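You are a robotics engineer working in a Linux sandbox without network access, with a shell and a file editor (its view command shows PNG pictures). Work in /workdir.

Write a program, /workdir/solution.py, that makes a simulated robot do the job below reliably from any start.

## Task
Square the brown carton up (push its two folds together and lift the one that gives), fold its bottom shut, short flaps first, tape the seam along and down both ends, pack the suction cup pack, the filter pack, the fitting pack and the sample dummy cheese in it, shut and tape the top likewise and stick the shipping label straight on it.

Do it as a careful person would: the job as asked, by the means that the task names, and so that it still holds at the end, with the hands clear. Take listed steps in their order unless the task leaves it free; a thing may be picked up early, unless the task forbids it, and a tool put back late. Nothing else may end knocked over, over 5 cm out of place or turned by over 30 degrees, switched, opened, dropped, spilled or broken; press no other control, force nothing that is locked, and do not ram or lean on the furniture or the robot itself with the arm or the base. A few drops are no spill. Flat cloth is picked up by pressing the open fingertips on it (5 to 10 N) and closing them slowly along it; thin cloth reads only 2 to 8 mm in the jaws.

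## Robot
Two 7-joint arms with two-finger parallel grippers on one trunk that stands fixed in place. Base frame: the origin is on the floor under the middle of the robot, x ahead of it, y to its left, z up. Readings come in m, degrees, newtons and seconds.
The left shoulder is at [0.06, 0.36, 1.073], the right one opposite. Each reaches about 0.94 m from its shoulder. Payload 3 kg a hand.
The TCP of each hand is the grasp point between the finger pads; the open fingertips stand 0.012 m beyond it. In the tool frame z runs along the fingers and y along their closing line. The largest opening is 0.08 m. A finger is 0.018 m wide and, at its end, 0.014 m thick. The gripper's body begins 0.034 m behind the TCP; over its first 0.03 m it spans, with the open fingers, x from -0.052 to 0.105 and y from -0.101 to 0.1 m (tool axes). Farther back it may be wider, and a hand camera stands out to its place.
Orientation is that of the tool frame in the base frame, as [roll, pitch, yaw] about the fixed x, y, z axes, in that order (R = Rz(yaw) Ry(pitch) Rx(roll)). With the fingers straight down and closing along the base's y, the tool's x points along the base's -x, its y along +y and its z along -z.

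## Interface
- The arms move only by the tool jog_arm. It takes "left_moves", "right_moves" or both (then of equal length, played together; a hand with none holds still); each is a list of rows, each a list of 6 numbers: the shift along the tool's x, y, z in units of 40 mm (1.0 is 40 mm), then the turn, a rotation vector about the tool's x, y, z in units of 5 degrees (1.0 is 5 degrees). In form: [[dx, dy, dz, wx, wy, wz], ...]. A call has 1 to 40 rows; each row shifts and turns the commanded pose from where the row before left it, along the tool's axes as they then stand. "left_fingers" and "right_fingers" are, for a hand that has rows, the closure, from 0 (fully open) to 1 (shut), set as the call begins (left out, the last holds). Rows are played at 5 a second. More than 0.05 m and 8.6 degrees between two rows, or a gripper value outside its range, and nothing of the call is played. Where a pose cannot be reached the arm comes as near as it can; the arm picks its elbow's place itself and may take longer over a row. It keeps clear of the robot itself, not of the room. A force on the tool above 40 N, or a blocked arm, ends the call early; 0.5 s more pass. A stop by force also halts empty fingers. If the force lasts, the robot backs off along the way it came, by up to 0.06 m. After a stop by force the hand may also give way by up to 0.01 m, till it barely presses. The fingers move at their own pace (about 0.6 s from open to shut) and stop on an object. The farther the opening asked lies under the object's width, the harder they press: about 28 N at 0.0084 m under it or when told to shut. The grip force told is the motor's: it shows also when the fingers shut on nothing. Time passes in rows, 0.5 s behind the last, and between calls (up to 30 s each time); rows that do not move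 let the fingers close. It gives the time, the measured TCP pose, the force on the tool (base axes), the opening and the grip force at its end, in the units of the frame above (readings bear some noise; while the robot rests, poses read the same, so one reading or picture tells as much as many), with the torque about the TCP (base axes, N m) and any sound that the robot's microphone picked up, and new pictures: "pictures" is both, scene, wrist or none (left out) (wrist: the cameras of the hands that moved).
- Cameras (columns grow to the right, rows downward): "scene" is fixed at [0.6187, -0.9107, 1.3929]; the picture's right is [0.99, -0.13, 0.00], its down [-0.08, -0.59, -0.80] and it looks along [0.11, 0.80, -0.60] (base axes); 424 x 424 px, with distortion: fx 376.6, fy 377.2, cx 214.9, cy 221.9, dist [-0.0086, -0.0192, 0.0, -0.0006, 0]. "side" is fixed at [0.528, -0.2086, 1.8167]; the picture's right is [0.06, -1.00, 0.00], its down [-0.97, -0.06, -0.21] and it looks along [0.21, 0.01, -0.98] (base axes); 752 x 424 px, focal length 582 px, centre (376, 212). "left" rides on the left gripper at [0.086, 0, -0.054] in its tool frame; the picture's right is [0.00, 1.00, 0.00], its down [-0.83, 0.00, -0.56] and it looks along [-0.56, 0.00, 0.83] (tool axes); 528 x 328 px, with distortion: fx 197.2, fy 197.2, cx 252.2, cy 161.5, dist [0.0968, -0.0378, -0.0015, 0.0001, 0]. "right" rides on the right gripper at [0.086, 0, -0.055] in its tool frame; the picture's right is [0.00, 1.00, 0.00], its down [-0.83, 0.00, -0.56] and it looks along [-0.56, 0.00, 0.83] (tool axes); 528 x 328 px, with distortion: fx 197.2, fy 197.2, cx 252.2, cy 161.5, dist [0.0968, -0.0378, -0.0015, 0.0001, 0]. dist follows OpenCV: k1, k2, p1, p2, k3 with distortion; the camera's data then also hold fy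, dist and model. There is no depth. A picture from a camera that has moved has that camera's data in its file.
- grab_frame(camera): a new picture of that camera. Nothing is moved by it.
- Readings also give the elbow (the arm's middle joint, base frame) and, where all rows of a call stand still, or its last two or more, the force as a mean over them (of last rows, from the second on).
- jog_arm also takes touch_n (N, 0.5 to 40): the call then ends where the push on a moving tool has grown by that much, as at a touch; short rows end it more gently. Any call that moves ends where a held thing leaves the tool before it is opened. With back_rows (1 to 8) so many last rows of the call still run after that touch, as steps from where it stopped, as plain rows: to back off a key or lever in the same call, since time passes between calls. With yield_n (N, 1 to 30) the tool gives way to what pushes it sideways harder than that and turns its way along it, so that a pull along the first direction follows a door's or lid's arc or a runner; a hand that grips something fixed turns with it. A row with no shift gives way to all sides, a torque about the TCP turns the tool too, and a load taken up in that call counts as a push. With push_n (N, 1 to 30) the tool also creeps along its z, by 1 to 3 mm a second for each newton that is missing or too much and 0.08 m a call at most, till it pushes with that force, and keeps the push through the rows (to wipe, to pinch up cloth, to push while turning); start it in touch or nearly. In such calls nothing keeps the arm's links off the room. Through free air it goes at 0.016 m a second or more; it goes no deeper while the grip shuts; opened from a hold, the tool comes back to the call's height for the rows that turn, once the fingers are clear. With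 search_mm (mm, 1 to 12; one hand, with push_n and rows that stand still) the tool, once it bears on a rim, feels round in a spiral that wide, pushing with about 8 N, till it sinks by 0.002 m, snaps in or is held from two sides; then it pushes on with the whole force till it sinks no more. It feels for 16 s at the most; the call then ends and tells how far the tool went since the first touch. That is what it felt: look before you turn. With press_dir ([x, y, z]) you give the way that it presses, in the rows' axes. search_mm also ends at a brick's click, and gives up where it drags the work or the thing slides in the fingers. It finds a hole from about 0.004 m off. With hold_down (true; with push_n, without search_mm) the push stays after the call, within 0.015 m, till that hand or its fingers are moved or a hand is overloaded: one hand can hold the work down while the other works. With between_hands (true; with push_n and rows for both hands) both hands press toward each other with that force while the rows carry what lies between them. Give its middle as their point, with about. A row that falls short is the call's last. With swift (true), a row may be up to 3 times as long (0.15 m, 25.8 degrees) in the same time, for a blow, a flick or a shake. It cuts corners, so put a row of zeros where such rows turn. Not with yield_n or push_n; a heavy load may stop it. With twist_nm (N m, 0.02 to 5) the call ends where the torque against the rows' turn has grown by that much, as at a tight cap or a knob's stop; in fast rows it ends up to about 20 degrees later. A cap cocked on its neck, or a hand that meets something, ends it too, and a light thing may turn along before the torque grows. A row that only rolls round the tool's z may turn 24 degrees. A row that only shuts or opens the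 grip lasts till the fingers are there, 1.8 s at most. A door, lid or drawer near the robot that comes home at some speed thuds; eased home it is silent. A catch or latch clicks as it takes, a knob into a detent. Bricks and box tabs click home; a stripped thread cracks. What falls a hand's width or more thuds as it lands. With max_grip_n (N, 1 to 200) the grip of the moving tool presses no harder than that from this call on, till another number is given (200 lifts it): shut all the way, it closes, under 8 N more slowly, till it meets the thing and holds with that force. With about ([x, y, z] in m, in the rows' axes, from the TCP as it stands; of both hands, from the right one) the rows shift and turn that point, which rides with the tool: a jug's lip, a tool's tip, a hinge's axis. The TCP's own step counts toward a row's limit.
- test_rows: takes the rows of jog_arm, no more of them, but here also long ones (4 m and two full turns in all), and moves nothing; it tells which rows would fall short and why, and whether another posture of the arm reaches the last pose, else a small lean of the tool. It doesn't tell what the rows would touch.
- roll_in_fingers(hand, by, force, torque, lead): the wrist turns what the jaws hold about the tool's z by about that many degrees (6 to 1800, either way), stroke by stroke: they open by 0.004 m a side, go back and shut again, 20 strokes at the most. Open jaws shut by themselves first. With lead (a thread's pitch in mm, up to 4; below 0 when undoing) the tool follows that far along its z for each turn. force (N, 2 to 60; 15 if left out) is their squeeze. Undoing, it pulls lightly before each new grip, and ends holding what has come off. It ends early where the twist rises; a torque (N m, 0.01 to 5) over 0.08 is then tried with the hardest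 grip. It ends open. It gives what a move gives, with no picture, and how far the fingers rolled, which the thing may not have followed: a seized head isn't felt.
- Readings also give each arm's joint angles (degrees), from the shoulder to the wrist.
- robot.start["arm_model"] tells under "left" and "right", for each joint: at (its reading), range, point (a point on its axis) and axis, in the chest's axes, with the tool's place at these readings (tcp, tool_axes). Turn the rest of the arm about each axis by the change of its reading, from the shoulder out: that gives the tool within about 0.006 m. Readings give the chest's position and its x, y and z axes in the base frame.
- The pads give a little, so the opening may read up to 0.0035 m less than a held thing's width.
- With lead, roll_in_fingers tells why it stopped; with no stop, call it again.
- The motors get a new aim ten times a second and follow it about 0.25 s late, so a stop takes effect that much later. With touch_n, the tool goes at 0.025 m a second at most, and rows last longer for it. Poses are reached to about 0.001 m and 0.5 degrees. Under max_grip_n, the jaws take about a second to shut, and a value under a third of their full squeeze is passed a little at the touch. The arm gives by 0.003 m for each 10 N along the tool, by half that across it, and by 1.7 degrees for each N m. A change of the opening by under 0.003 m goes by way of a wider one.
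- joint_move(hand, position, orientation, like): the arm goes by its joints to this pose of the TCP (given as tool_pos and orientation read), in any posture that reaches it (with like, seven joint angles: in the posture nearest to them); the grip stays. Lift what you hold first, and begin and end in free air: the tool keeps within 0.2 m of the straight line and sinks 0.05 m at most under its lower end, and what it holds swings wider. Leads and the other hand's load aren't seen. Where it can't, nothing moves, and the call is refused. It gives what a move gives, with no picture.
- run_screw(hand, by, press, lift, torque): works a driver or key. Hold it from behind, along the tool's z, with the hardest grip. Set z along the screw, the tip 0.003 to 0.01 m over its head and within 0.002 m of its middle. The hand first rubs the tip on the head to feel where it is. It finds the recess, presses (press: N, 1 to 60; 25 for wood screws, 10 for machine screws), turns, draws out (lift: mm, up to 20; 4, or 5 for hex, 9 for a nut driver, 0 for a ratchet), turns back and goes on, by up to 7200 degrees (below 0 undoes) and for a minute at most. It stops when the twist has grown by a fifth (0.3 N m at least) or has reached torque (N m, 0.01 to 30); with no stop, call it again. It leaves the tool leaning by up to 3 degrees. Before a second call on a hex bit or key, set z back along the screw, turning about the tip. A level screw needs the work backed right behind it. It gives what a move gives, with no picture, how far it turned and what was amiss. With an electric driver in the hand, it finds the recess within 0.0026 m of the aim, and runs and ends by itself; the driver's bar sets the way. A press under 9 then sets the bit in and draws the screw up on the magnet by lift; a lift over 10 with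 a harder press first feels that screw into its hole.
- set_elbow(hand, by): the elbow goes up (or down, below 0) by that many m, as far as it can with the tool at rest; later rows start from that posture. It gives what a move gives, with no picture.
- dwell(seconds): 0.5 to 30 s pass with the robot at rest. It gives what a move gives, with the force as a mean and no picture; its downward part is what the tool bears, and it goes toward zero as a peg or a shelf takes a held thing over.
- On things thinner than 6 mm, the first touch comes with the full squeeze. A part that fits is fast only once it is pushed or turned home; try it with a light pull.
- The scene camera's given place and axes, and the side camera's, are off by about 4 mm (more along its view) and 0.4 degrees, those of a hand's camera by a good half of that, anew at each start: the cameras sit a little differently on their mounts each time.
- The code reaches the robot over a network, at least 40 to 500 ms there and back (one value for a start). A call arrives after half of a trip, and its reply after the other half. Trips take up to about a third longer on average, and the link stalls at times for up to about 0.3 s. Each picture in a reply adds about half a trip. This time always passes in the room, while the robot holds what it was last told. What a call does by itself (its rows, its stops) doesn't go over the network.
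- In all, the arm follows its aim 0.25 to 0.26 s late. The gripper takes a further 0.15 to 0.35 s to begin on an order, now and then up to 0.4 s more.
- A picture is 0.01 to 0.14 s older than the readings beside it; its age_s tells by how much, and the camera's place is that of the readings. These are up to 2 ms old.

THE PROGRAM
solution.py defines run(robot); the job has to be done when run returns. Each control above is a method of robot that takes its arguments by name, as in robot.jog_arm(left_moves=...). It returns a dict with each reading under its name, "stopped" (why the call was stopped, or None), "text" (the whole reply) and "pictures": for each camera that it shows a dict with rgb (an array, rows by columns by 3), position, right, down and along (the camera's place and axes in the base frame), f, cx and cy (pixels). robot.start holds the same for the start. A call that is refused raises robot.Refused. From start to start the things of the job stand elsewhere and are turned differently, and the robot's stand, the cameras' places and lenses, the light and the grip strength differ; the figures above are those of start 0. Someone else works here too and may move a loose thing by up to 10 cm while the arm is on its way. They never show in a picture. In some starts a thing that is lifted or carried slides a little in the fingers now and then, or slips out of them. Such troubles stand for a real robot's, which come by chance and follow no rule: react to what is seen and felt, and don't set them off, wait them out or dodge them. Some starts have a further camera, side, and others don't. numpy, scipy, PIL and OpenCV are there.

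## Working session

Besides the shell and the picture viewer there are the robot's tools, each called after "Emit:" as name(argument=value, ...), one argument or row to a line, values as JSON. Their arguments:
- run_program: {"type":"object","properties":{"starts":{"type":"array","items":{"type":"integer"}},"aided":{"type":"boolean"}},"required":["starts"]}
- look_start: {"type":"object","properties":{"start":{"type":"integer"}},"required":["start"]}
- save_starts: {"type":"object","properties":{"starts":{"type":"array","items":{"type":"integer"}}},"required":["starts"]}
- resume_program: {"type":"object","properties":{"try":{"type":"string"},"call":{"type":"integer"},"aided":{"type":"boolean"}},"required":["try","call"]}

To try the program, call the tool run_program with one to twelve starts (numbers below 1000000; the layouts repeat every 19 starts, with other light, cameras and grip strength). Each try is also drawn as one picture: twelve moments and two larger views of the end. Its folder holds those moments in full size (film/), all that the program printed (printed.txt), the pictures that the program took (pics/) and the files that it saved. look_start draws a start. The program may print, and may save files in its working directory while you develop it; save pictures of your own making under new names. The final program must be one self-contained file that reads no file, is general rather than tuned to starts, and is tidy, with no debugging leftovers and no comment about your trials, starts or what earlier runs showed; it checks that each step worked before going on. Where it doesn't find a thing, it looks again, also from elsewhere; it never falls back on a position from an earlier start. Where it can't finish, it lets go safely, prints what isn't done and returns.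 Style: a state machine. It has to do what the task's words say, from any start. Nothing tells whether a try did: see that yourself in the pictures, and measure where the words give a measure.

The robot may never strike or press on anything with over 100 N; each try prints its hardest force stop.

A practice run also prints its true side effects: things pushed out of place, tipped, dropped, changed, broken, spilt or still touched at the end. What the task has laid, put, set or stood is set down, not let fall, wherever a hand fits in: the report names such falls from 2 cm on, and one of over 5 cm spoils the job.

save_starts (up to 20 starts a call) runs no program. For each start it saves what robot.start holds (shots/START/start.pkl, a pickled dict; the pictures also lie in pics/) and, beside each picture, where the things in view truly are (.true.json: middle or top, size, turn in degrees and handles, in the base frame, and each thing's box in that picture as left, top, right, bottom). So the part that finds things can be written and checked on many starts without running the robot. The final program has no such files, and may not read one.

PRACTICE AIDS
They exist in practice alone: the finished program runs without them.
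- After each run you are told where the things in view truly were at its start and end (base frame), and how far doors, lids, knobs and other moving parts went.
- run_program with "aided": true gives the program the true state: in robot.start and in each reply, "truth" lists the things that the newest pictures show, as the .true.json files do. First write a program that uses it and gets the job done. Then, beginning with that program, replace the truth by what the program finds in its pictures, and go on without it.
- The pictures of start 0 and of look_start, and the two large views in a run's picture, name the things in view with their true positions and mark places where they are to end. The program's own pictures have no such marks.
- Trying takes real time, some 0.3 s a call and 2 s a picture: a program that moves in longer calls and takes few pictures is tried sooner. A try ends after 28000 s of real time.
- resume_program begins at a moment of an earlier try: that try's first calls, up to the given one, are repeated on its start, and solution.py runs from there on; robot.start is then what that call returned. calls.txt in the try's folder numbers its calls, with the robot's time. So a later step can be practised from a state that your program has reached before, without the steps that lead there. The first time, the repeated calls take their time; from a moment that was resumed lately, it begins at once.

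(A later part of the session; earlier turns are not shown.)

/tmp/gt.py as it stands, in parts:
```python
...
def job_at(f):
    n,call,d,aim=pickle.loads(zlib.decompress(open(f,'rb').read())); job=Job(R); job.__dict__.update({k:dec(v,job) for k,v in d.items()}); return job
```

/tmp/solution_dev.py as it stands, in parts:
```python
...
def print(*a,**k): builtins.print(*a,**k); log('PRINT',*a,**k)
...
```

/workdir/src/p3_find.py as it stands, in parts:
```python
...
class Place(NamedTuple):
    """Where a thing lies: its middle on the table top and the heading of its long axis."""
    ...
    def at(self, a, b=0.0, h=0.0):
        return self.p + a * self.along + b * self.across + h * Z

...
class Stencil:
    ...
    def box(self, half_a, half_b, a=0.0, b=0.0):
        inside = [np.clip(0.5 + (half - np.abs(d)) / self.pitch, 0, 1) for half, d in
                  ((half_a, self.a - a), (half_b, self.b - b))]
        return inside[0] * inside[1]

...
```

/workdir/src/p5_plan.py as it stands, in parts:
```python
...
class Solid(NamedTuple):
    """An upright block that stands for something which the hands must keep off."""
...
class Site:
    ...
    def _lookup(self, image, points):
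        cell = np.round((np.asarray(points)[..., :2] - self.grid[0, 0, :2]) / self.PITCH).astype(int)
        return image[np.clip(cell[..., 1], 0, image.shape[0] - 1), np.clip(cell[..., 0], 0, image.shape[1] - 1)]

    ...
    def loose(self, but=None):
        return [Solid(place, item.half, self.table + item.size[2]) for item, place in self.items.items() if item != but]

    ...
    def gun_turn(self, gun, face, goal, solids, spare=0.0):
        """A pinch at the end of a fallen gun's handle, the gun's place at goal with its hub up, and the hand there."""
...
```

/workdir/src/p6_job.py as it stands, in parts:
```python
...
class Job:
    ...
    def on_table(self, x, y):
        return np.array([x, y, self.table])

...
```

```bash
cd /workdir && cat /tmp/gplan.py; cat /tmp/gt.py; cat src/dev1.py | sed -n 1,114p | cut -c1-200
```

```text
exec(open('/tmp/gt.py').read())
import time
res=pickle.load(open('/tmp/fres.pkl','rb'))
for k,(P,bx) in res.items():
    f=sorted(glob.glob('/workdir/runs/'+k.replace('/','_start')+'/state_*fetch_gun*'))[0]
    try: job=job_at(f)
    except Exception as e: print(k,'nojob',e); continue
    pose=Pose(*P); job.box=Place(*bx); job.flaps='ajar'
    job.see_box=lambda:None; job.see_fallen_gun=lambda:pose
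    out=[]
    job.turn_gun=lambda *a:'turn'
    job.shift_box=lambda s:'shift %s'%s[:2]
    job.push_gun=lambda g,w,f:'push at %s lean %.0f by %s F%d'%(g.pose.p.round(3),np.degrees(np.arccos(-g.pose.R[2,2])),(w[-1].p-w[0].p).round(3),f)
    t=time.time(); r=job.fetch_gun(); dt=time.time()-t
    line='%s roll %s yaw %.0f face %d box %s -> %s (%.1fs)'%(k,pose.p.round(3),azimuth(pose.R[:,0]),round(pose.R[2,2]),job.box.p.round(2),getattr(r,'__name__',r),dt)
    if isinstance(r,str) and r.startswith('shift'):
        job.box=Place(at_height(job.spot.at(-.06),job.box.p[2]),0.)
        try: r=job.fetch_gun()
        except Setback as e: r=str(e)
        line+=' THEN %s'%getattr(r,'__name__',r)
    print(line)
import os,sys
os.chdir('/tmp')
src=''.join(open(f'/workdir/src/{f}.py').read() for f in ('p1_arms','p2_shot','p3_find','p4_box','p5_plan','p6_job','dev0'))
exec(src)
import zlib,glob
d1=open('/workdir/src/dev1.py').read(); exec(d1[d1.index('def dec'):d1.index('def run')])
class R: start=pickle.load(open('/workdir/shots/0/start.pkl','rb'))
def job_at(f):
    n,call,d,aim=pickle.loads(zlib.decompress(open(f,'rb').read())); job=Job(R); job.__dict__.update({k:dec(v,job) for k,v in d.items()}); return job

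# ======== dev harness
import zlib
_orig_find=Pattern.find
def _logged_find(self,shots,centre,half,yaws=None):
    r=_orig_find(self,shots,centre,half,yaws)
    name={id(i.pattern):i.name for i in ITEMS}.get(id(self)) or {id(FLAT_CARTON):'brown carton',id(LABEL):'shipping label',id(STUCK_LABEL):'shipping label',id(LABEL_END):'label end'}.get(id(self))
    if name:
        t=TRUTH.get(name)
        if r is None: log('    find',name,'NONE')
        elif t:
            c=np.array(t['centre'])+(.075*heading(t['yaw']) if name=='brown carton' else 0)
            log('    find %s at %.3f %.3f yaw %.0f score %.2f err %.1f %.1f mm %.1f deg'%(name,*r.p[:2],r.yaw,r.score,*(1e3*(r.p-c)[:2]),wrap(r.yaw-t['yaw'],90)))
        else: log('    find %s at %.3f %.3f yaw %.0f score %.2f'%(name,*r.p[:2],r.yaw,r.score))
    return r
Pattern.find=_logged_find
def _wrap_tumbled(c):
    f=c.find_tumbled
    def g(self,*a):
        r=f(self,*a); t=TRUTH.get(self.name,{}); log('    tumbled',self.name,r and (r[0].p,round(r[0].yaw),round(r[0].score,2),r[1]),'| true',t.get('centre'),t.get('yaw'),t.get('tilt')); return r
    c.find_tumbled=g
_wrap_tumbled(Pack); _wrap_tumbled(Cheese)
_orig_gun=find_gun
def find_gun(shots,centre,half):
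    r=_orig_gun(shots,centre,half); t=TRUTH.get('blue tape gun')
    log('    find gun',r and (r.p,round(r.yaw,1),round(r.score,2)),t and (t.get('handles'),t['yaw'])); return r
_orig_fallen=GunModel.find
def _fallen(m,*a):
    r=_orig_fallen(m,*a); t=TRUTH.get('blue tape gun')
    log('    fallen gun',r and ('roll',r.p.round(3),'handle',(r.p+r.R@m.HANDLE).round(3),round(azimuth(r.R[:,0])),round(r.R[2,2])),t and (t.get('handles'),t['yaw'],t['tilt'])); return r
GunModel.find=_fallen
_orig_roller=find_roller
def find_roller(*a):
    r=_orig_roller(*a); t=SPY[0].fresh.get('blue tape gun'); log('    roller',r,'tilt',SPY[0].job.gun_tilt,t and t.get('tilt')); return r
def true_box(T,rim):
    f,b=T['brown carton'],T['brown carton back wall']; F,B=np.array(f['centre']),np.array(b['centre'])
    yaw=wrap(f['yaw'],180); d=(B-F)*np.sign(B[1]-F[1]); c=(F+B)/2
    if 'brown carton left wall' in T: skew=(T['brown carton left wall']['now']-90)*(1 if rim>.88 else -1)
    else: skew=azimuth(d)-90-yaw
    return Place(at_height(c,rim),float(yaw+0)),float(skew)
def flapstr(new):
    c=new.get('brown carton',{})
    return ' '.join([str(c.get('centre')),'yaw',str(c.get('yaw')),'tilt',str(c.get('tilt'))]+sorted(''.join(w[0] for w in k.split()[2:4])+'='+str(round(v['now'])) for k,v in new.items() if 'now' in v)
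_real_box=globals().get('find_box')
SPY=[None]
def find_box(shot,box,*a,**k):
    spy=SPY[0]; T=dict(spy.fresh)
    if AIDED_BOX and not('brown carton' in T and 'brown carton back wall' in T):
        spy.grab_frame(camera='scene'); T.update(spy.fresh)
    ok='brown carton' in T and 'brown carton back wall' in T
    t=true_box(T,box.p[2]) if ok else None
    if ok: log('    truebox %s yaw %.1f skew %.1f |'%(t[0].p,t[0].yaw,t[1]),flapstr(T))
    if AIDED_BOX: return t
    r=_real_box(shot,box,*a,**k); log('    box %s yaw %.1f skew %.1f score %.2f'%(r[0].p,r[0].yaw,r[1],r[0].score),*a[1:]); return r
DEBUG_ANGLES=True
_cover=tape_contrast
def tape_contrast(*a):
    r=_cover(*a); log('    tape cover',np.round(r if len(r)>2 else _cover(*a[:2],a[2]+[(a[2][0][0],-.046)]),2)); return r
_place=Job.roller_place
def _logged_place(self):
    r=_place(self); log('    rollerplace %.4f %.4f'%r); return r
Job.roller_place=_logged_place
_wait=Arms.wait
def _logged_wait(self,seconds):
    _wait(self,seconds)
    if TRUTH and DEBUG_ANGLES: angles(self)
Arms.wait=_logged_wait
def enc(x):
    if isinstance(x,Item): return ('#item',ITEMS.index(x))
    if isinstance(x,tuple) and hasattr(x,'_fields'): return ('#nt',type(x).__name__,[enc(v) for v in x])
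    if isinstance(x,Site): return ('#site',{k:enc(v) for k,v in x.__dict__.items() if k not in('arms','grid')})
    if isinstance(x,Counter): return ('#cnt',dict(x))
    if isinstance(x,dict): return ('#dict',[(enc(k),enc(v)) for k,v in x.items()])
    if isinstance(x,list): return [enc(v) for v in x]
    if isinstance(x,np.ndarray) and x.size>1000: return x.astype(np.float16)
    return x
def dec(x,job):
    if isinstance(x,tuple) and x and isinstance(x[0],str) and x[0].startswith('#'):
        if x[0]=='#item': return ITEMS[x[1]]
        if x[0]=='#nt': return globals()[x[1]](*[dec(v,job) for v in x[2]])
        if x[0]=='#cnt': return Counter(x[1])
        if x[0]=='#dict': return {dec(k,job):dec(v,job) for k,v in x[1]}
        s=Site.__new__(Site); s.__dict__={k:dec(v,job) for k,v in x[1].items()}; s.arms=job.arms; s.grid=level_grid((*s.MIDDLE,s.table),s.HALF,s.PITCH); return s
    if isinstance(x,list): return [dec(v,job) for v in x]
    if isinstance(x,np.ndarray) and x.dtype==np.float16: return x.astype(np.float32)
    return x
def run(robot):
    global BASE
    spy=SPY[0]=Spy(robot); names=[n for n in STATES]
    def wrapstate(n):
        f=getattr(Job,n)
        def g(self):
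            call=spy.n+BASE
            key=n+('_top' if self.upright else '')
            spy.job=self; spy.state=key
            log('STATE',key,'call',call,'t=%.0f'%self.arms.reply['time'],_time.strftime('%H:%M:%S',_time.gmtime()))
            d={k:enc(v) for k,v in self.__dict__.items() if k not in('robot','arms','survey')}
            open('state_%03d_%s.pkl'%(call,key),'wb').write(zlib.compress(pickle.dumps((n,call,d,enc(self.arms.aim)))))
            if key in STOP: return None
            try: return f(self)
            except (Setback,spy.Refused): raise
            except Exception: log('BUG',traceback.format_exc()); raise
        g.__name__=n; setattr(Job,n,g)
    for n in names: wrapstate(n)
    if RESUME:
        n,BASE,d,aim=pickle.loads(zlib.decompress(base64.b64decode(RESUME)))
        job=Job.__new__(Job); job.robot=spy
        if 'chest position' not in spy.start: spy.start['chest position']=[0,0,1.073]
        fresh=Job(spy); job.__dict__.update(fresh.__dict__); job.__dict__.update({k:dec(v,job) for k,v in d.items()}); job.arms.aim=dec(aim,job)
        job.survey=getattr(job,FIRST or n)
    else: job=Job(spy)
    try: job.run()
    except Exception: log(traceback.format_exc()); raise
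    log('END t=%.0f calls %d'%(job.arms.reply['time'],spy.n+BASE))
```

```bash
cd /workdir && sed -n '205,232p' runs/063_start119/log.txt | sed 's/ q\[[^]]*\]//g' | cut -c1-190; grep -n "STATE\|fallen gun\|PRINT" runs/063_start119/log.txt | sed -n '24,70p' | cut -c1-150
```

```text
    rollerplace -0.1224 -0.0135
# 155 roll_on_end:1801 t=424 R[0.418 -0.219 1.048] F[-3.9 0.0 -4.1] w0.0219 g36
# 156 roll_on_end:1801 t=426 R[0.416 -0.219 1.038] F[-5.3 1.1 -3.4] w0.0219 g36 >>heard: rip
# 157 roll_on_end:1801 t=428 R[0.414 -0.219 1.026] F[-3.3 0.3 -3.8] w0.0220 g36
# 158 roll_on_end:1801 t=430 R[0.413 -0.220 1.016] F[-5.5 -0.2 -3.2] w0.0218 g36
# 159 roll_on_end:1801 t=432 R[0.411 -0.219 1.004] F[-6.7 -0.5 -2.5] w0.0218 g37 >>heard: rip
# 160 cut_tape:1862 t=434 R[0.424 -0.219 1.021] F[-1.7 0.1 -3.2] w0.0218 g36
# 161 cut_tape:1862 t=435 R[0.440 -0.218 1.035] F[-3.0 -0.8 -2.3] w0.0218 g36
# 162 cut_tape:1862 t=437 R[0.451 -0.218 1.043] F[-1.2 -1.2 -4.5] w0.0218 g36
# 163 cut_tape:1862 t=439 R[0.460 -0.219 1.050] F[-1.5 -0.3 -4.1] w0.0218 g36
# 164 cut_tape:1862 t=440 R[0.468 -0.218 1.055] F[-0.4 0.1 -3.8] w0.0218 g36 >>heard: snap
# 165 cut_tape:1863 t=442 R[0.429 -0.219 1.055] F[0.1 0.0 -4.6] w0.0218 g36
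# 166 cut_tape:1871 t=444 L[0.692 -0.003 1.039] F[0.9 0.4 0.6] w0.0562 g0 R[0.490 -0.218 1.176] F[0.5 0.5 -5.2] w0.0218 g36
STATE return_gun call 166 t=444 06:18:03
# 167 return_gun:1884 t=449 R[0.678 -0.375 1.015] F[-1.3 0.3 0.4] w0.0003 g25 >>heard: thud STOP stopped in row 20 (right hand): the held thing left the tool; the commanded pose is now the m
PRINT return_gun: stopped in row 20 (right hand): the held thing left the tool; the commanded pose is now the measured one
STATE return_gun call 167 t=449 06:18:12
# 168 travel:1256 t=453 R[0.717 -0.679 0.981] F[0.2 0.3 -1.1] w0.0795 g0
# 169 look right ['see_gun', 'look_from']
    find gun None None
# 170 travel:1256 t=455 R[0.663 -0.599 1.081] F[-1.3 0.6 -0.7] w0.0795 g0
# 171 look right ['see_gun', 'look_from']
    find gun None None
# 172 travel:1256 t=457 R[0.724 -0.520 1.083] F[0.6 0.3 0.8] w0.0795 g0
# 173 look right ['see_gun', 'look_from']
    find gun None None
# 174 travel:1256 t=461 R[0.670 -0.713 1.077] F[0.1 0.0 0.9] w0.0795 g0
# 175 look right ['see_gun', 'look_from']
220:PRINT return_gun: stopped in row 20 (right hand): the held thing left the tool; the commanded pose is now the measured one
221:STATE return_gun call 167 t=449 06:18:12
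234:STATE fetch_gun call 175 t=461 06:18:31
241:    fallen gun None None
244:    fallen gun (array([ 0.894, -0.291]), -155, -1) None
247:    fallen gun (array([ 0.894, -0.291]), -155, -1) None
253:STATE fetch_gun call 189 t=496 06:19:22
259:    fallen gun None None
262:    fallen gun (array([ 0.895, -0.3  ]), -160, -1) None
265:    fallen gun (array([ 0.895, -0.3  ]), -160, -1) None
271:STATE fetch_gun call 202 t=530 06:20:12
277:    fallen gun None None
280:    fallen gun (array([ 0.908, -0.323]), -170, -1) None
283:    fallen gun (array([ 0.908, -0.323]), -170, -1) None
289:STATE fetch_gun call 215 t=564 06:21:00
295:    fallen gun None None
298:    fallen gun (array([ 0.899, -0.311]), -163, -1) None
301:    fallen gun (array([ 0.899, -0.311]), -163, -1) None
307:STATE fetch_gun call 228 t=596 06:21:49
313:    fallen gun None None
316:    fallen gun (array([ 0.915, -0.325]), -171, -1) None
319:    fallen gun (array([ 0.915, -0.325]), -171, -1) None
325:STATE fetch_gun call 241 t=628 06:22:35
331:    fallen gun None None
334:    fallen gun (array([ 0.901, -0.314]), -164, -1) None
337:    fallen gun (array([ 0.901, -0.314]), -164, -1) None
343:STATE fetch_gun call 254 t=661 06:23:20
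349:    fallen gun None None
352:    fallen gun (array([ 0.901, -0.305]), -160, -1) None
355:    fallen gun (array([ 0.901, -0.305]), -160, -1) None
361:STATE fetch_gun call 267 t=694 06:24:10
367:    fallen gun None None
370:    fallen gun (array([ 0.914, -0.31 ]), -170, -1) None
373:    fallen gun (array([ 0.914, -0.31 ]), -170, -1) None
374:PRINT fetch_gun: the right hand can't get at the fallen tape gun
379:STATE fetch_gun call 279 t=719 06:24:48
385:    fallen gun None None
388:    fallen gun (array([ 0.915, -0.31 ]), -170, -1) None
391:    fallen gun (array([ 0.915, -0.31 ]), -170, -1) None
392:PRINT fetch_gun: the right hand can't get at the fallen tape gun
397:STATE fetch_gun call 291 t=742 06:25:25
403:    fallen gun None None
406:    fallen gun (array([ 0.915, -0.311]), -170, -1) None
409:    fallen gun (array([ 0.915, -0.311]), -170, -1) None
410:PRINT fetch_gun: the right hand can't get at the fallen tape gun
415:STATE fetch_gun call 303 t=765 06:26:01
421:    fallen gun None None
```

```bash
cd /workdir && python3 - < /tmp/gplan.py 2>&1 | cut -c1-220; grep -h "fallen gun" runs/064_start*/log.txt | cut -c1-170 | head -0; for s in 94 97 99 100; do echo == $s; grep "fallen gun\|PRINT" runs/064_start$s/log.txt | cut -c1-170 | head -7; done
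```

```text
056/100 roll [ 1.09  -0.215  0.856] yaw 140 face 0 box [ 0.69 -0.2   0.91] -> shift [ 0.635 -0.21 ] (0.4s) THEN the right hand can't get at the fallen tape gun
056/101 roll [ 0.822 -0.374  0.883] yaw -114 face 0 box [ 0.66 -0.25  0.91] -> push at [ 0.826 -0.374  0.951] lean 22 by [ 0.092 -0.04   0.   ] F6 (0.4s)
056/102 roll [ 0.731 -0.356  0.794] yaw -180 face 0 box [ 0.69 -0.19  0.91] -> push at [ 0.731 -0.356  0.86 ] lean 0 by [ 0.  -0.1  0. ] F6 (0.2s)
056/91 roll [ 0.869 -0.254  0.794] yaw -134 face 0 box [ 0.69 -0.18  0.91] -> push at [ 0.814 -0.298  0.915] lean 12 by [-0.207 -0.318  0.   ] F6 (0.5s)
056/93 roll [ 0.863 -0.384  0.77 ] yaw -107 face -1 box [ 0.68 -0.2   0.91] -> push at [ 0.875 -0.39   0.813] lean 12 by [-0.18  -0.208  0.   ] F10 (0.2s)
056/94 roll [ 0.79 -0.34  0.77] yaw 13 face -1 box [ 0.68 -0.21  0.91] -> push at [ 0.788 -0.332  0.814] lean 32 by [-0.027 -0.244  0.   ] F10 (0.3s)
056/96 roll [ 0.824 -0.403  0.77 ] yaw -112 face -1 box [ 0.68 -0.2   0.91] -> push at [ 0.837 -0.405  0.813] lean 12 by [-0.144 -0.213  0.   ] F10 (0.3s)
056/97 roll [ 0.851 -0.49   0.77 ] yaw -155 face -1 box [ 0.68 -0.16  0.91] -> push at [ 0.852 -0.512  0.815] lean 12 by [-0.236 -0.021  0.   ] F10 (0.8s)
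056/98 roll [ 0.886 -0.276  0.77 ] yaw -117 face -1 box [ 0.68 -0.25  0.91] -> push at [ 0.902 -0.269  0.816] lean 22 by [-0.207 -0.359  0.   ] F10 (0.2s)
056/99 roll [ 1.039 -0.277  0.77 ] yaw -99 face -1 box [ 0.68 -0.21  0.91] -> shift [ 0.635 -0.21 ] (0.3s) THEN the right hand can't get at the fallen tape gun
057/100 roll [ 0.675 -0.445  0.77 ] yaw -147 face -1 box [ 0.7  -0.2   0.91] -> push at [ 0.679 -0.451  0.811] lean 0 by [-0.047 -0.117  0.   ] F10 (1.0s)
057/102 roll [ 0.856 -0.299  0.767] yaw -115 face 1 box [ 0.69 -0.21  0.91] -> push at [ 0.757 -0.371  0.809] lean 0 by [-0.127 -0.314  0.   ] F10 (0.4s)
057/91 roll [ 0.715 -0.33   0.794] yaw -9 face 0 box [ 0.68 -0.21  0.91] -> push at [ 0.715 -0.329  0.863] lean 32 by [-0.016 -0.099  0.   ] F6 (0.2s)
057/93 roll [ 0.722 -0.324  0.794] yaw -5 face 0 box [ 0.68 -0.21  0.91] -> push at [ 0.722 -0.326  0.863] lean 44 by [-0.008 -0.1    0.   ] F6 (0.2s)
057/94 roll [ 0.789 -0.402  0.77 ] yaw -137 face -1 box [ 0.68 -0.2   0.91] -> push at [ 0.794 -0.407  0.812] lean 0 by [-0.146 -0.168  0.   ] F10 (0.4s)
057/95 roll [ 0.597 -0.467  0.77 ] yaw 154 face -1 box [ 0.68 -0.18  0.91] -> turn (0.0s)
057/96 roll [ 0.934 -0.059  0.767] yaw -148 face 1 box [ 0.69 -0.21  0.91] -> shift [ 0.635 -0.21 ] (0.7s) THEN the right hand can't get at the fallen tape gun
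057/97 roll [ 0.883 -0.08   0.767] yaw 123 face 1 box [ 0.68 -0.21  0.91] -> shift [ 0.635 -0.21 ] (0.4s) THEN push at [ 0.89  -0.076  0.812] lean 32 by [-0.207 -0.473  0.   ] F10
057/98 roll [ 0.882 -0.505  0.767] yaw 88 face 1 box [ 0.68 -0.2   0.91] -> push at [ 0.893 -0.508  0.811] lean 22 by [-0.188 -0.018  0.   ] F10 (0.1s)
057/99 roll [ 0.747 -0.422  0.77 ] yaw -136 face -1 box [ 0.69 -0.2   0.91] -> push at [ 0.752 -0.427  0.811] lean 0 by [-0.083 -0.146  0.   ] F10 (0.3s)
058/103 roll [ 0.822 -0.326  0.77 ] yaw 42 face -1 box [ 0.68 -0.2   0.91] -> push at [ 0.818 -0.321  0.811] lean 0 by [-0.056 -0.231  0.   ] F10 (0.3s)
058/114 roll [ 0.953 -0.196  0.794] yaw -170 face 0 box [ 0.68 -0.21  0.91] -> shift [ 0.635 -0.21 ] (1.9s) THEN push at [ 0.833 -0.219  0.834] lean 0 by [-0.311 -0.317  0.   ] F6
063/119 roll [ 0.781 -0.337  0.795] yaw -158 face 0 box [ 0.69 -0.21  0.91] -> push at [ 0.781 -0.336  0.864] lean 32 by [ 0.038 -0.092  0.   ] F6 (2.6s)
== 94
PRINT aim_gun: the held thing left the tool (injected)
    fallen gun ('roll', array([ 0.788, -0.4  ,  0.77 ]), 'handle', array([ 0.907, -0.345,  0.767]), -143, -1) ([[0.907, -0.343, 0.761]], -144.0, 176)
    fallen gun ('roll', array([ 0.66 , -0.553,  0.77 ]), 'handle', array([ 0.777, -0.495,  0.766]), -141, -1) ([[0.776, -0.494, 0.761]], -143.0, 176)
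    fallen gun ('roll', array([ 0.765, -0.537,  0.767]), 'handle', array([ 0.638, -0.567,  0.767]), 2, 1) ([[0.632, -0.562, 0.769]], 0.0, 0)
PRINT aim_gun: stopped in row 1 (right hand): the held thing left the tool; the commanded pose is now the measured one
    fallen gun ('roll', array([ 0.971, -0.082,  0.767]), 'handle', array([1.072, 0.   , 0.767]), -153, 1) ([[0.8, -0.198, 1.181]], 7.0, 91)
    fallen gun ('roll', array([ 0.968, -0.081,  0.767]), 'handle', array([ 1.071, -0.   ,  0.767]), -154, 1) ([[0.8, -0.198, 1.181]], 7.0, 91)
== 97
PRINT tape_far_half: the held thing left the tool (injected)
    fallen gun ('roll', array([ 0.957, -0.064,  0.767]), 'handle', array([1.011, 0.055, 0.767]), -127, 1) ([[0.79, -0.203, 1.167]], -3.0, 89)
    fallen gun ('roll', array([ 0.957, -0.065,  0.767]), 'handle', array([1.013, 0.053, 0.767]), -127, 1) ([[0.79, -0.203, 1.167]], -3.0, 89)
PRINT fetch_gun: stopped in row 39 (right hand): the arm was blocked (forearm on something outside); the commanded pose is now the measured one
    fallen gun ('roll', array([ 0.863, -0.31 ,  0.767]), 'handle', array([ 0.788, -0.202,  0.767]), -67, 1) ([[0.786, -0.202, 0.769]], -67.0, 0)
PRINT fetch_gun: the carton is not to be seen
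PRINT fetch_gun: the carton is not to be seen
== 99
PRINT return_gun: the held thing left the tool (injected)
    fallen gun ('roll', array([ 0.866, -0.382,  0.77 ]), 'handle', array([ 0.995, -0.356,  0.768]), -157, -1) ([[0.996, -0.356, 0.761]], -158.0, 176)
    fallen gun ('roll', array([ 0.702, -0.556,  0.77 ]), 'handle', array([ 0.83 , -0.533,  0.765]), -158, -1) ([[0.829, -0.533, 0.761]], -159.0, 176)
    fallen gun ('roll', array([ 0.701, -0.557,  0.77 ]), 'handle', array([ 0.829, -0.533,  0.764]), -158, -1) ([[0.828, -0.534, 0.761]], -159.0, 176)
    fallen gun ('roll', array([ 0.701, -0.556,  0.77 ]), 'handle', array([ 0.829, -0.53 ,  0.768]), -157, -1) ([[0.828, -0.533, 0.761]], -159.0, 176)
    fallen gun ('roll', array([ 0.701, -0.556,  0.77 ]), 'handle', array([ 0.829, -0.533,  0.765]), -158, -1) ([[0.828, -0.534, 0.761]], -159.0, 176)
    fallen gun ('roll', array([ 0.701, -0.556,  0.77 ]), 'handle', array([ 0.829, -0.533,  0.767]), -158, -1) ([[0.828, -0.535, 0.761]], -160.0, 176)
== 100
PRINT return_gun: the held thing left the tool (injected)
PRINT return_gun: stopped in row 6 (right hand): the held thing left the tool; the commanded pose is now the measured one
    fallen gun ('roll', array([ 0.689, -0.335,  0.794]), 'handle', array([ 0.816, -0.309,  0.773]), -168, 0) ([[0.817, -0.31, 0.772]], -169.0, 90)
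    fallen gun ('roll', array([ 0.697, -0.421,  0.77 ]), 'handle', array([ 0.827, -0.408,  0.767]), -162, -1) ([[0.827, -0.407, 0.761]], -164.0, 176)
    fallen gun ('roll', array([ 0.701, -0.534,  0.77 ]), 'handle', array([ 0.831, -0.516,  0.768]), -160, -1) ([[0.828, -0.518, 0.761]], -162.0, 176)
    fallen gun ('roll', array([ 0.696, -0.542,  0.77 ]), 'handle', array([ 0.825, -0.525,  0.766]), -160, -1) ([[0.823, -0.526, 0.761]], -162.0, 176)
    fallen gun ('roll', array([ 0.694, -0.542,  0.77 ]), 'handle', array([ 0.824, -0.525,  0.766]), -161, -1) ([[0.821, -0.525, 0.761]], -162.0, 176)
```

```bash
cd /workdir && cat > /tmp/g2.py <<'EOF'
exec(open('/tmp/gt.py').read())
for s,handle,yaw in ((99,(0.829,-0.533),-158),(100,(0.825,-0.525),-160)):
    f=sorted(glob.glob(f'/workdir/runs/064_start{s}/state_*fetch_gun*'))[-1]
    job=job_at(f); site=copy(job.site); site.gun=None; box=job.box
    print(s,'edge',site.edge,'box',box.p)
    solids = site.loose() + [Solid(box, (0.11, 0.08), box.p[2] + 0.03)]
    goal = job.on_table(max(0.72, site.edge + 0.16), box.p[1] - 0.36)
    print('goal',goal)
    for dx in (0,-0.02,-0.04,-0.06,-0.08):
        row=[]
        for dy in (0.06,0.03,0,-0.03,-0.06):
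            gun=Place(job.on_table(handle[0]+dx,handle[1]+dy),yaw)
            r=[bool(site.gun_turn(gun,-1,goal,solids,sp)) for sp in (0,0.012)]
            row.append('%d%d %.2f/%.2f'%(*r,*site._lookup(site.inset,[gun.at(0.128),gun.at(0.17)])))
        print(dx,row)
EOF
python3 - < /tmp/g2.py; grep -n "class GunModel" -A70 src/p3_find.py | head -90
```

```text
99 edge 0.5800000000000001 box [ 0.6933 -0.2062  0.912 ]
goal [ 0.74   -0.5662  0.74  ]
0 ['00 0.14/0.09', '00 0.14/0.09', '00 0.14/0.09', '00 0.14/0.09', '00 0.14/0.09']
-0.02 ['00 0.11/0.08', '00 0.11/0.08', '00 0.11/0.08', '00 0.11/0.08', '00 0.11/0.08']
-0.04 ['00 0.09/0.05', '00 0.09/0.05', '00 0.09/0.05', '00 0.09/0.05', '00 0.09/0.05']
-0.06 ['10 0.08/0.04', '00 0.08/0.04', '00 0.08/0.04', '00 0.08/0.04', '00 0.08/0.04']
-0.08 ['11 0.05/0.01', '11 0.05/0.01', '11 0.05/0.01', '10 0.05/0.01', '00 0.05/0.01']
100 edge 0.5750000000000001 box [ 0.6977 -0.1954  0.9119]
goal [ 0.735  -0.5554  0.7399]
0 ['00 0.14/0.10', '00 0.14/0.10', '00 0.14/0.09', '00 0.14/0.09', '00 0.14/0.09']
-0.02 ['00 0.12/0.08', '00 0.12/0.08', '00 0.11/0.08', '00 0.11/0.08', '00 0.11/0.08']
-0.04 ['00 0.10/0.06', '00 0.10/0.06', '00 0.09/0.05', '00 0.09/0.05', '00 0.09/0.05']
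-0.06 ['10 0.08/0.04', '10 0.08/0.04', '00 0.08/0.04', '00 0.08/0.04', '00 0.08/0.04']
-0.08 ['11 0.06/0.02', '11 0.06/0.02', '11 0.05/0.01', '10 0.05/0.01', '10 0.05/0.01']
241:class GunModel:
242-    """Coloured spots on the tape gun. Its axes start in the roll's middle: toward the head, the roll and the hub."""
243-
244-    KINDS = ("orange", "blue", "plain")
245-    HANDLE, ROLLER = np.array([-0.128, -0.027, 0.0]), np.array([0.107, -0.06, 0.0])
246-    # The ways in which it can rest: the tilt of its hub's axis, and the range of its turn about that axis.
247-    RESTS = ((0, 0, 0), (177, 0, 0), *((90, k, k + 90) for k in range(0, 360, 90)))
248-
249-    def __init__(self):
250-        rim = [0.054 * heading(k) + c * Z for k in range(0, 360, 20) for c in (-0.021, 0.021)]
251-        handle = [self.HANDLE + (a, 0, c) for a in np.linspace(-0.052, 0.052, 8) for c in (-0.01, 0.01)]
252-        nose = [self.ROLLER + (-0.6 * b, b, c) for b in (0, 0.022) for c in (-0.02, 0, 0.02)]
253-        plate = [(a, b, -0.029) for a in (-0.06, -0.02, 0.02) for b in (-0.034, 0.003)] + [(0.08, -0.047, -0.029)]
254-        spots = [(p, unit(at_height(p, 0)), "orange") for p in rim] + [(p, -Z, "plain") for p in plate]
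255-        spots += [(p, 0 * Z, "blue") for p in handle] + [(p, 0 * Z, "orange") for p in nose]
256-        for (radius, kind), k, side in product(((0.046, "orange"), (0.028, "blue")), range(0, 360, 30), (1, -1)):
257-            if side > 0 or radius * sin(k) > 0.02:
258-                spots.append((radius * heading(k) + 0.025 * side * Z, side * Z, kind))
259-        self.points, self.normals = (np.array([spot[i] for spot in spots], float) for i in (0, 1))
260-        self.kinds = np.array([[spot[2] == kind for kind in self.KINDS] for spot in spots], np.float32)
261-        hull = [0.055 * heading(k) + c * Z for k in range(0, 360, 30) for c in (-0.027, 0.027)]
262-        hull += [self.HANDLE + (-0.06, b, c) for b in (-0.011, 0.011) for c in (-0.015, 0.015)]
263-        self.hull = np.array(hull + [self.ROLLER + 0.012 * heading(k) for k in (-90, -30, 30)])
264-
265-    def _scores(self, views, gun, strictness):
266-        """For each of these poses: how many spots show their colour, less a share of those that are in view."""
267-        points, total = gun.p[:, None] + self.points @ np.swapaxes(gun.R, 1, 2), 0.0
268-        for shot, image in views:
269-            toward = np.einsum("nij,ni->nj", gun.R, shot.eye - gun.p)
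270-            facing = toward @ self.normals.T / np.linalg.norm(toward, axis=1, keepdims=True)
271-            weights = np.where(self.normals.any(axis=1), np.clip(3 * facing, 0, 1), 1.0)
272-            found = shot.sample(image, points)
273-            matches = np.sum(found[..., :3] * self.kinds, axis=2)
274-            total += np.sum(weights * (matches - strictness * found[..., 3]), axis=1)
275-        return total
276-
277-    def _fit(self, views, spots, table, tilt, first, last):
278-        """Breeds poses of one way of resting, starting at these spots. Gives the best one's score and that pose."""
279-        random = np.random.default_rng(0)
280-        places, angles = random.choice(spots, 2000), random.uniform((0, tilt, first), (360, tilt, last), (2000, 3))
281-        for spread in np.geomspace(1, 0.08, 12):
282-            gun = Pose(places, Rotation.from_euler("ZXZ", angles, degrees=True).as_matrix())
283-            height = -(gun.R[:, 2] @ self.hull.T).min(axis=1)
284-            places[:, 2] = table + height
285-            scores = self._scores(views, gun, 0.35 * (spread < 0.3)) - 300 * np.maximum(height - 0.06, 0)
286-            best = np.argsort(-scores)[:40]
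287-            parents, steps = np.tile(best, 10), spread * random.normal(size=(400, 6)) * np.linspace(0, 1, 400)[:, None]
288-            places, angles = places[parents] + 0.025 * steps[:, :3], angles[parents] + (25, 0, 25) * steps[:, 3:]
289-        return scores[best[0]], Pose(gun.p[best[0]], gun.R[best[0]])
290-
291-    def find(self, shots, centre, half):
292-        """The pose of the gun, flat or on edge on the table within half (x, y) of centre; or None."""
293-        views, grid = [], level_grid(centre + 0.045 * Z, half, 0.01)
294-        for shot in shots:
295-            image = np.dstack([*map(shot.map, self.KINDS), shot.seen])
296-            views.append((shot, 0.7 * image + 0.3 * cv2.GaussianBlur(image, (0, 0), 5)))
297-        gaudy = cv2.blur(sum(shot.sample(image, grid) @ (1, 0.5, 0, 0) for shot, image in views), (7, 7))
298-        spots = grid.reshape(-1, 3)[np.argsort(-gaudy.ravel())[:150]]
299-        score, gun = max((self._fit(views, spots, centre[2], *rest) for rest in self.RESTS), key=lambda fit: fit[0])
300-        return gun if score > 5 else None
301-
302-
303-def find_roller(shot, expected, across):
304-    """How far to the left of its expected place the taped roller hangs, seen from along the seam; or None."""
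305-    steps = 0.001 * np.arange(-100, 101)
306-    grid = expected + steps[None, :, None] * across + steps[60:140, None, None] * Z
307-    kernel = np.full((32, 76), -1.0, np.float32)
308-    kernel[10:, 14:-14] = 1
309-    match = cv2.matchTemplate(shot.sample(shot.map("orange"), grid), kernel / kernel.clip(0).sum(), cv2.TM_CCORR)
310-    _, score, _, (column, _) = cv2.minMaxLoc(match)
311-    return steps[column + 38] - 0.0005 if score > 0.45 else None
```

```bash
cd /workdir && grep -n "LABEL" src/p3_find.py | cut -c1-220; grep -n "class Pattern" -A48 src/p3_find.py; cat /tmp/ed.py; cat build.py | cut -c1-200
```

```text
224:LABEL = Pattern(0.075, 0.09, (-80, 80, 8), 0.5, draw_label_on_feeder)
225:LABEL_END = Pattern(0.008, 0.065, (-32, 32, 4), 0.33, draw_label_end)
226:STUCK_LABEL = Pattern(0.003, 0.085, (-90, 84, 6), 0.35, draw_label)
44:class Pattern(NamedTuple):
45-    """How a thing looks from above: draw gives (kind of pixel, weight, shape) for its parts."""
46-    height: float
47-    reach: float
48-    yaws: tuple
49-    least: float
50-    draw: object
51-
52-    def _best(self, shot, centre, half, pitch, yaws):
53-        rim = round(self.reach / pitch) * pitch
54-        half = [round(h / pitch) * pitch for h in half]
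55-        grid, views, scores = level_grid(centre + self.height * Z, np.add(half, rim), pitch), {}, []
56-        for yaw in yaws:
57-            kernels = {}
58-            for kind, weight, shape in self.draw(Stencil(self.reach, pitch, yaw)):
59-                kernels[kind] = kernels.get(kind, 0) + weight * shape / shape.sum()
60-            for kind in kernels.keys() - views.keys():
61-                views[kind] = shot.sample(shot.map(kind), grid)
62-            score = sum(cv2.matchTemplate(views[kind], kernel.astype(np.float32), cv2.TM_CCORR)
63-                        for kind, kernel in kernels.items())
64-            _, top, _, (column, row) = cv2.minMaxLoc(score)
65-            scores.append(Place(centre + (column * pitch - half[0]) * X + (row * pitch - half[1]) * Y, yaw, top))
66-        return max(scores, key=lambda place: place.score)
67-
68-    def find(self, shots, centre, half, yaws=None):
69-        """The best match in these pictures within half (x, y) of centre, or None."""
70-        first, last, step = yaws or self.yaws
71-        coarse = [(self._best(shot, centre, half, 0.003, np.arange(first, last + 1e-6, step)), shot) for shot in shots]
72-        place, shot = max(coarse, key=lambda pair: pair[0].score)
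73-        spread = np.linspace(-step, step, 13) if last > first else [0]
74-        place = self._best(shot, place.p, (0.007, 0.007), 0.001, place.yaw + np.array(spread))
75-        return place if place.score >= self.least else None
76-
77-
78-class Item:
79-    """A thing to pack. For that it is held depth below its top and aside of its middle."""
80-
81-    def __init__(self, name, size, depth, aside, draw):
82-        self.name, self.depth, self.aside = name, depth, aside
83-        self.size = self.upright = size
84-        self.pattern = Pattern(size[2], *((0.042, (0, 0, 1)) if self.round else (0.075, (0, 170, 10))), 0.42, draw)
85-
86-    @property
87-    def half(self):
88-        return self.size[0] / 2, self.size[1] / 2
89-
90-    @property
91-    def spans(self):
92-        return [(-half, half) for half in self.half]
def sub(f,a,b,n=1):
    s=open(f).read(); assert s.count(a)>=1,(f,a); assert n!=1 or s.count(a)==1,(f,a,s.count(a)); open(f,'w').write(s.replace(a,b))
def between(f,a,b,new):
    s=open(f).read(); i=s.index(a); j=s.index(b,i+1) if b else len(s); open(f,'w').write(s[:i]+new+s[j:])
A,S,F,B,P,J,D=['/workdir/src/'+n+'.py' for n in 'p1_arms p2_shot p3_find p4_box p5_plan p6_job dev1'.split()]
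import sys,re,base64,glob,argparse
ap=argparse.ArgumentParser(); ap.add_argument('--stop',default=''); ap.add_argument('--resume'); ap.add_argument('--first',default=''); ap.add_argument('--truthbox',action='store_true'); ap.add_argume
a=ap.parse_args()
s=''.join(open(f).read() for f in sorted(glob.glob('/workdir/src/p[0-9]_*.py')))
if not a.final:
    job=open('/workdir/src/p6_job.py').read()
    states=sorted(set(re.findall(r'(?:return|else|=) self\.(\w+)(?= if|\n)',job))&set(re.findall(r'def (\w+)\(self\):',job))|{'survey'})
    res=base64.b64encode(open(glob.glob(a.resume)[0],'rb').read()).decode() if a.resume else None
    s+=open('/workdir/src/dev0.py').read()+f"STATES={states!r}\nSTOP={a.stop.split(',')!r}\nFIRST={a.first!r}\nAIDED_BOX={a.truthbox}\nRESUME={res!r}\n"+open('/workdir/src/dev1.py').read()
    if a.extra: s+=open(a.extra).read()
    if a.resume: print('resume',glob.glob(a.resume)[0])
open('/workdir/solution.py','w').write(s); compile(s,'solution.py','exec'); print(len(s.splitlines()),'lines')
```

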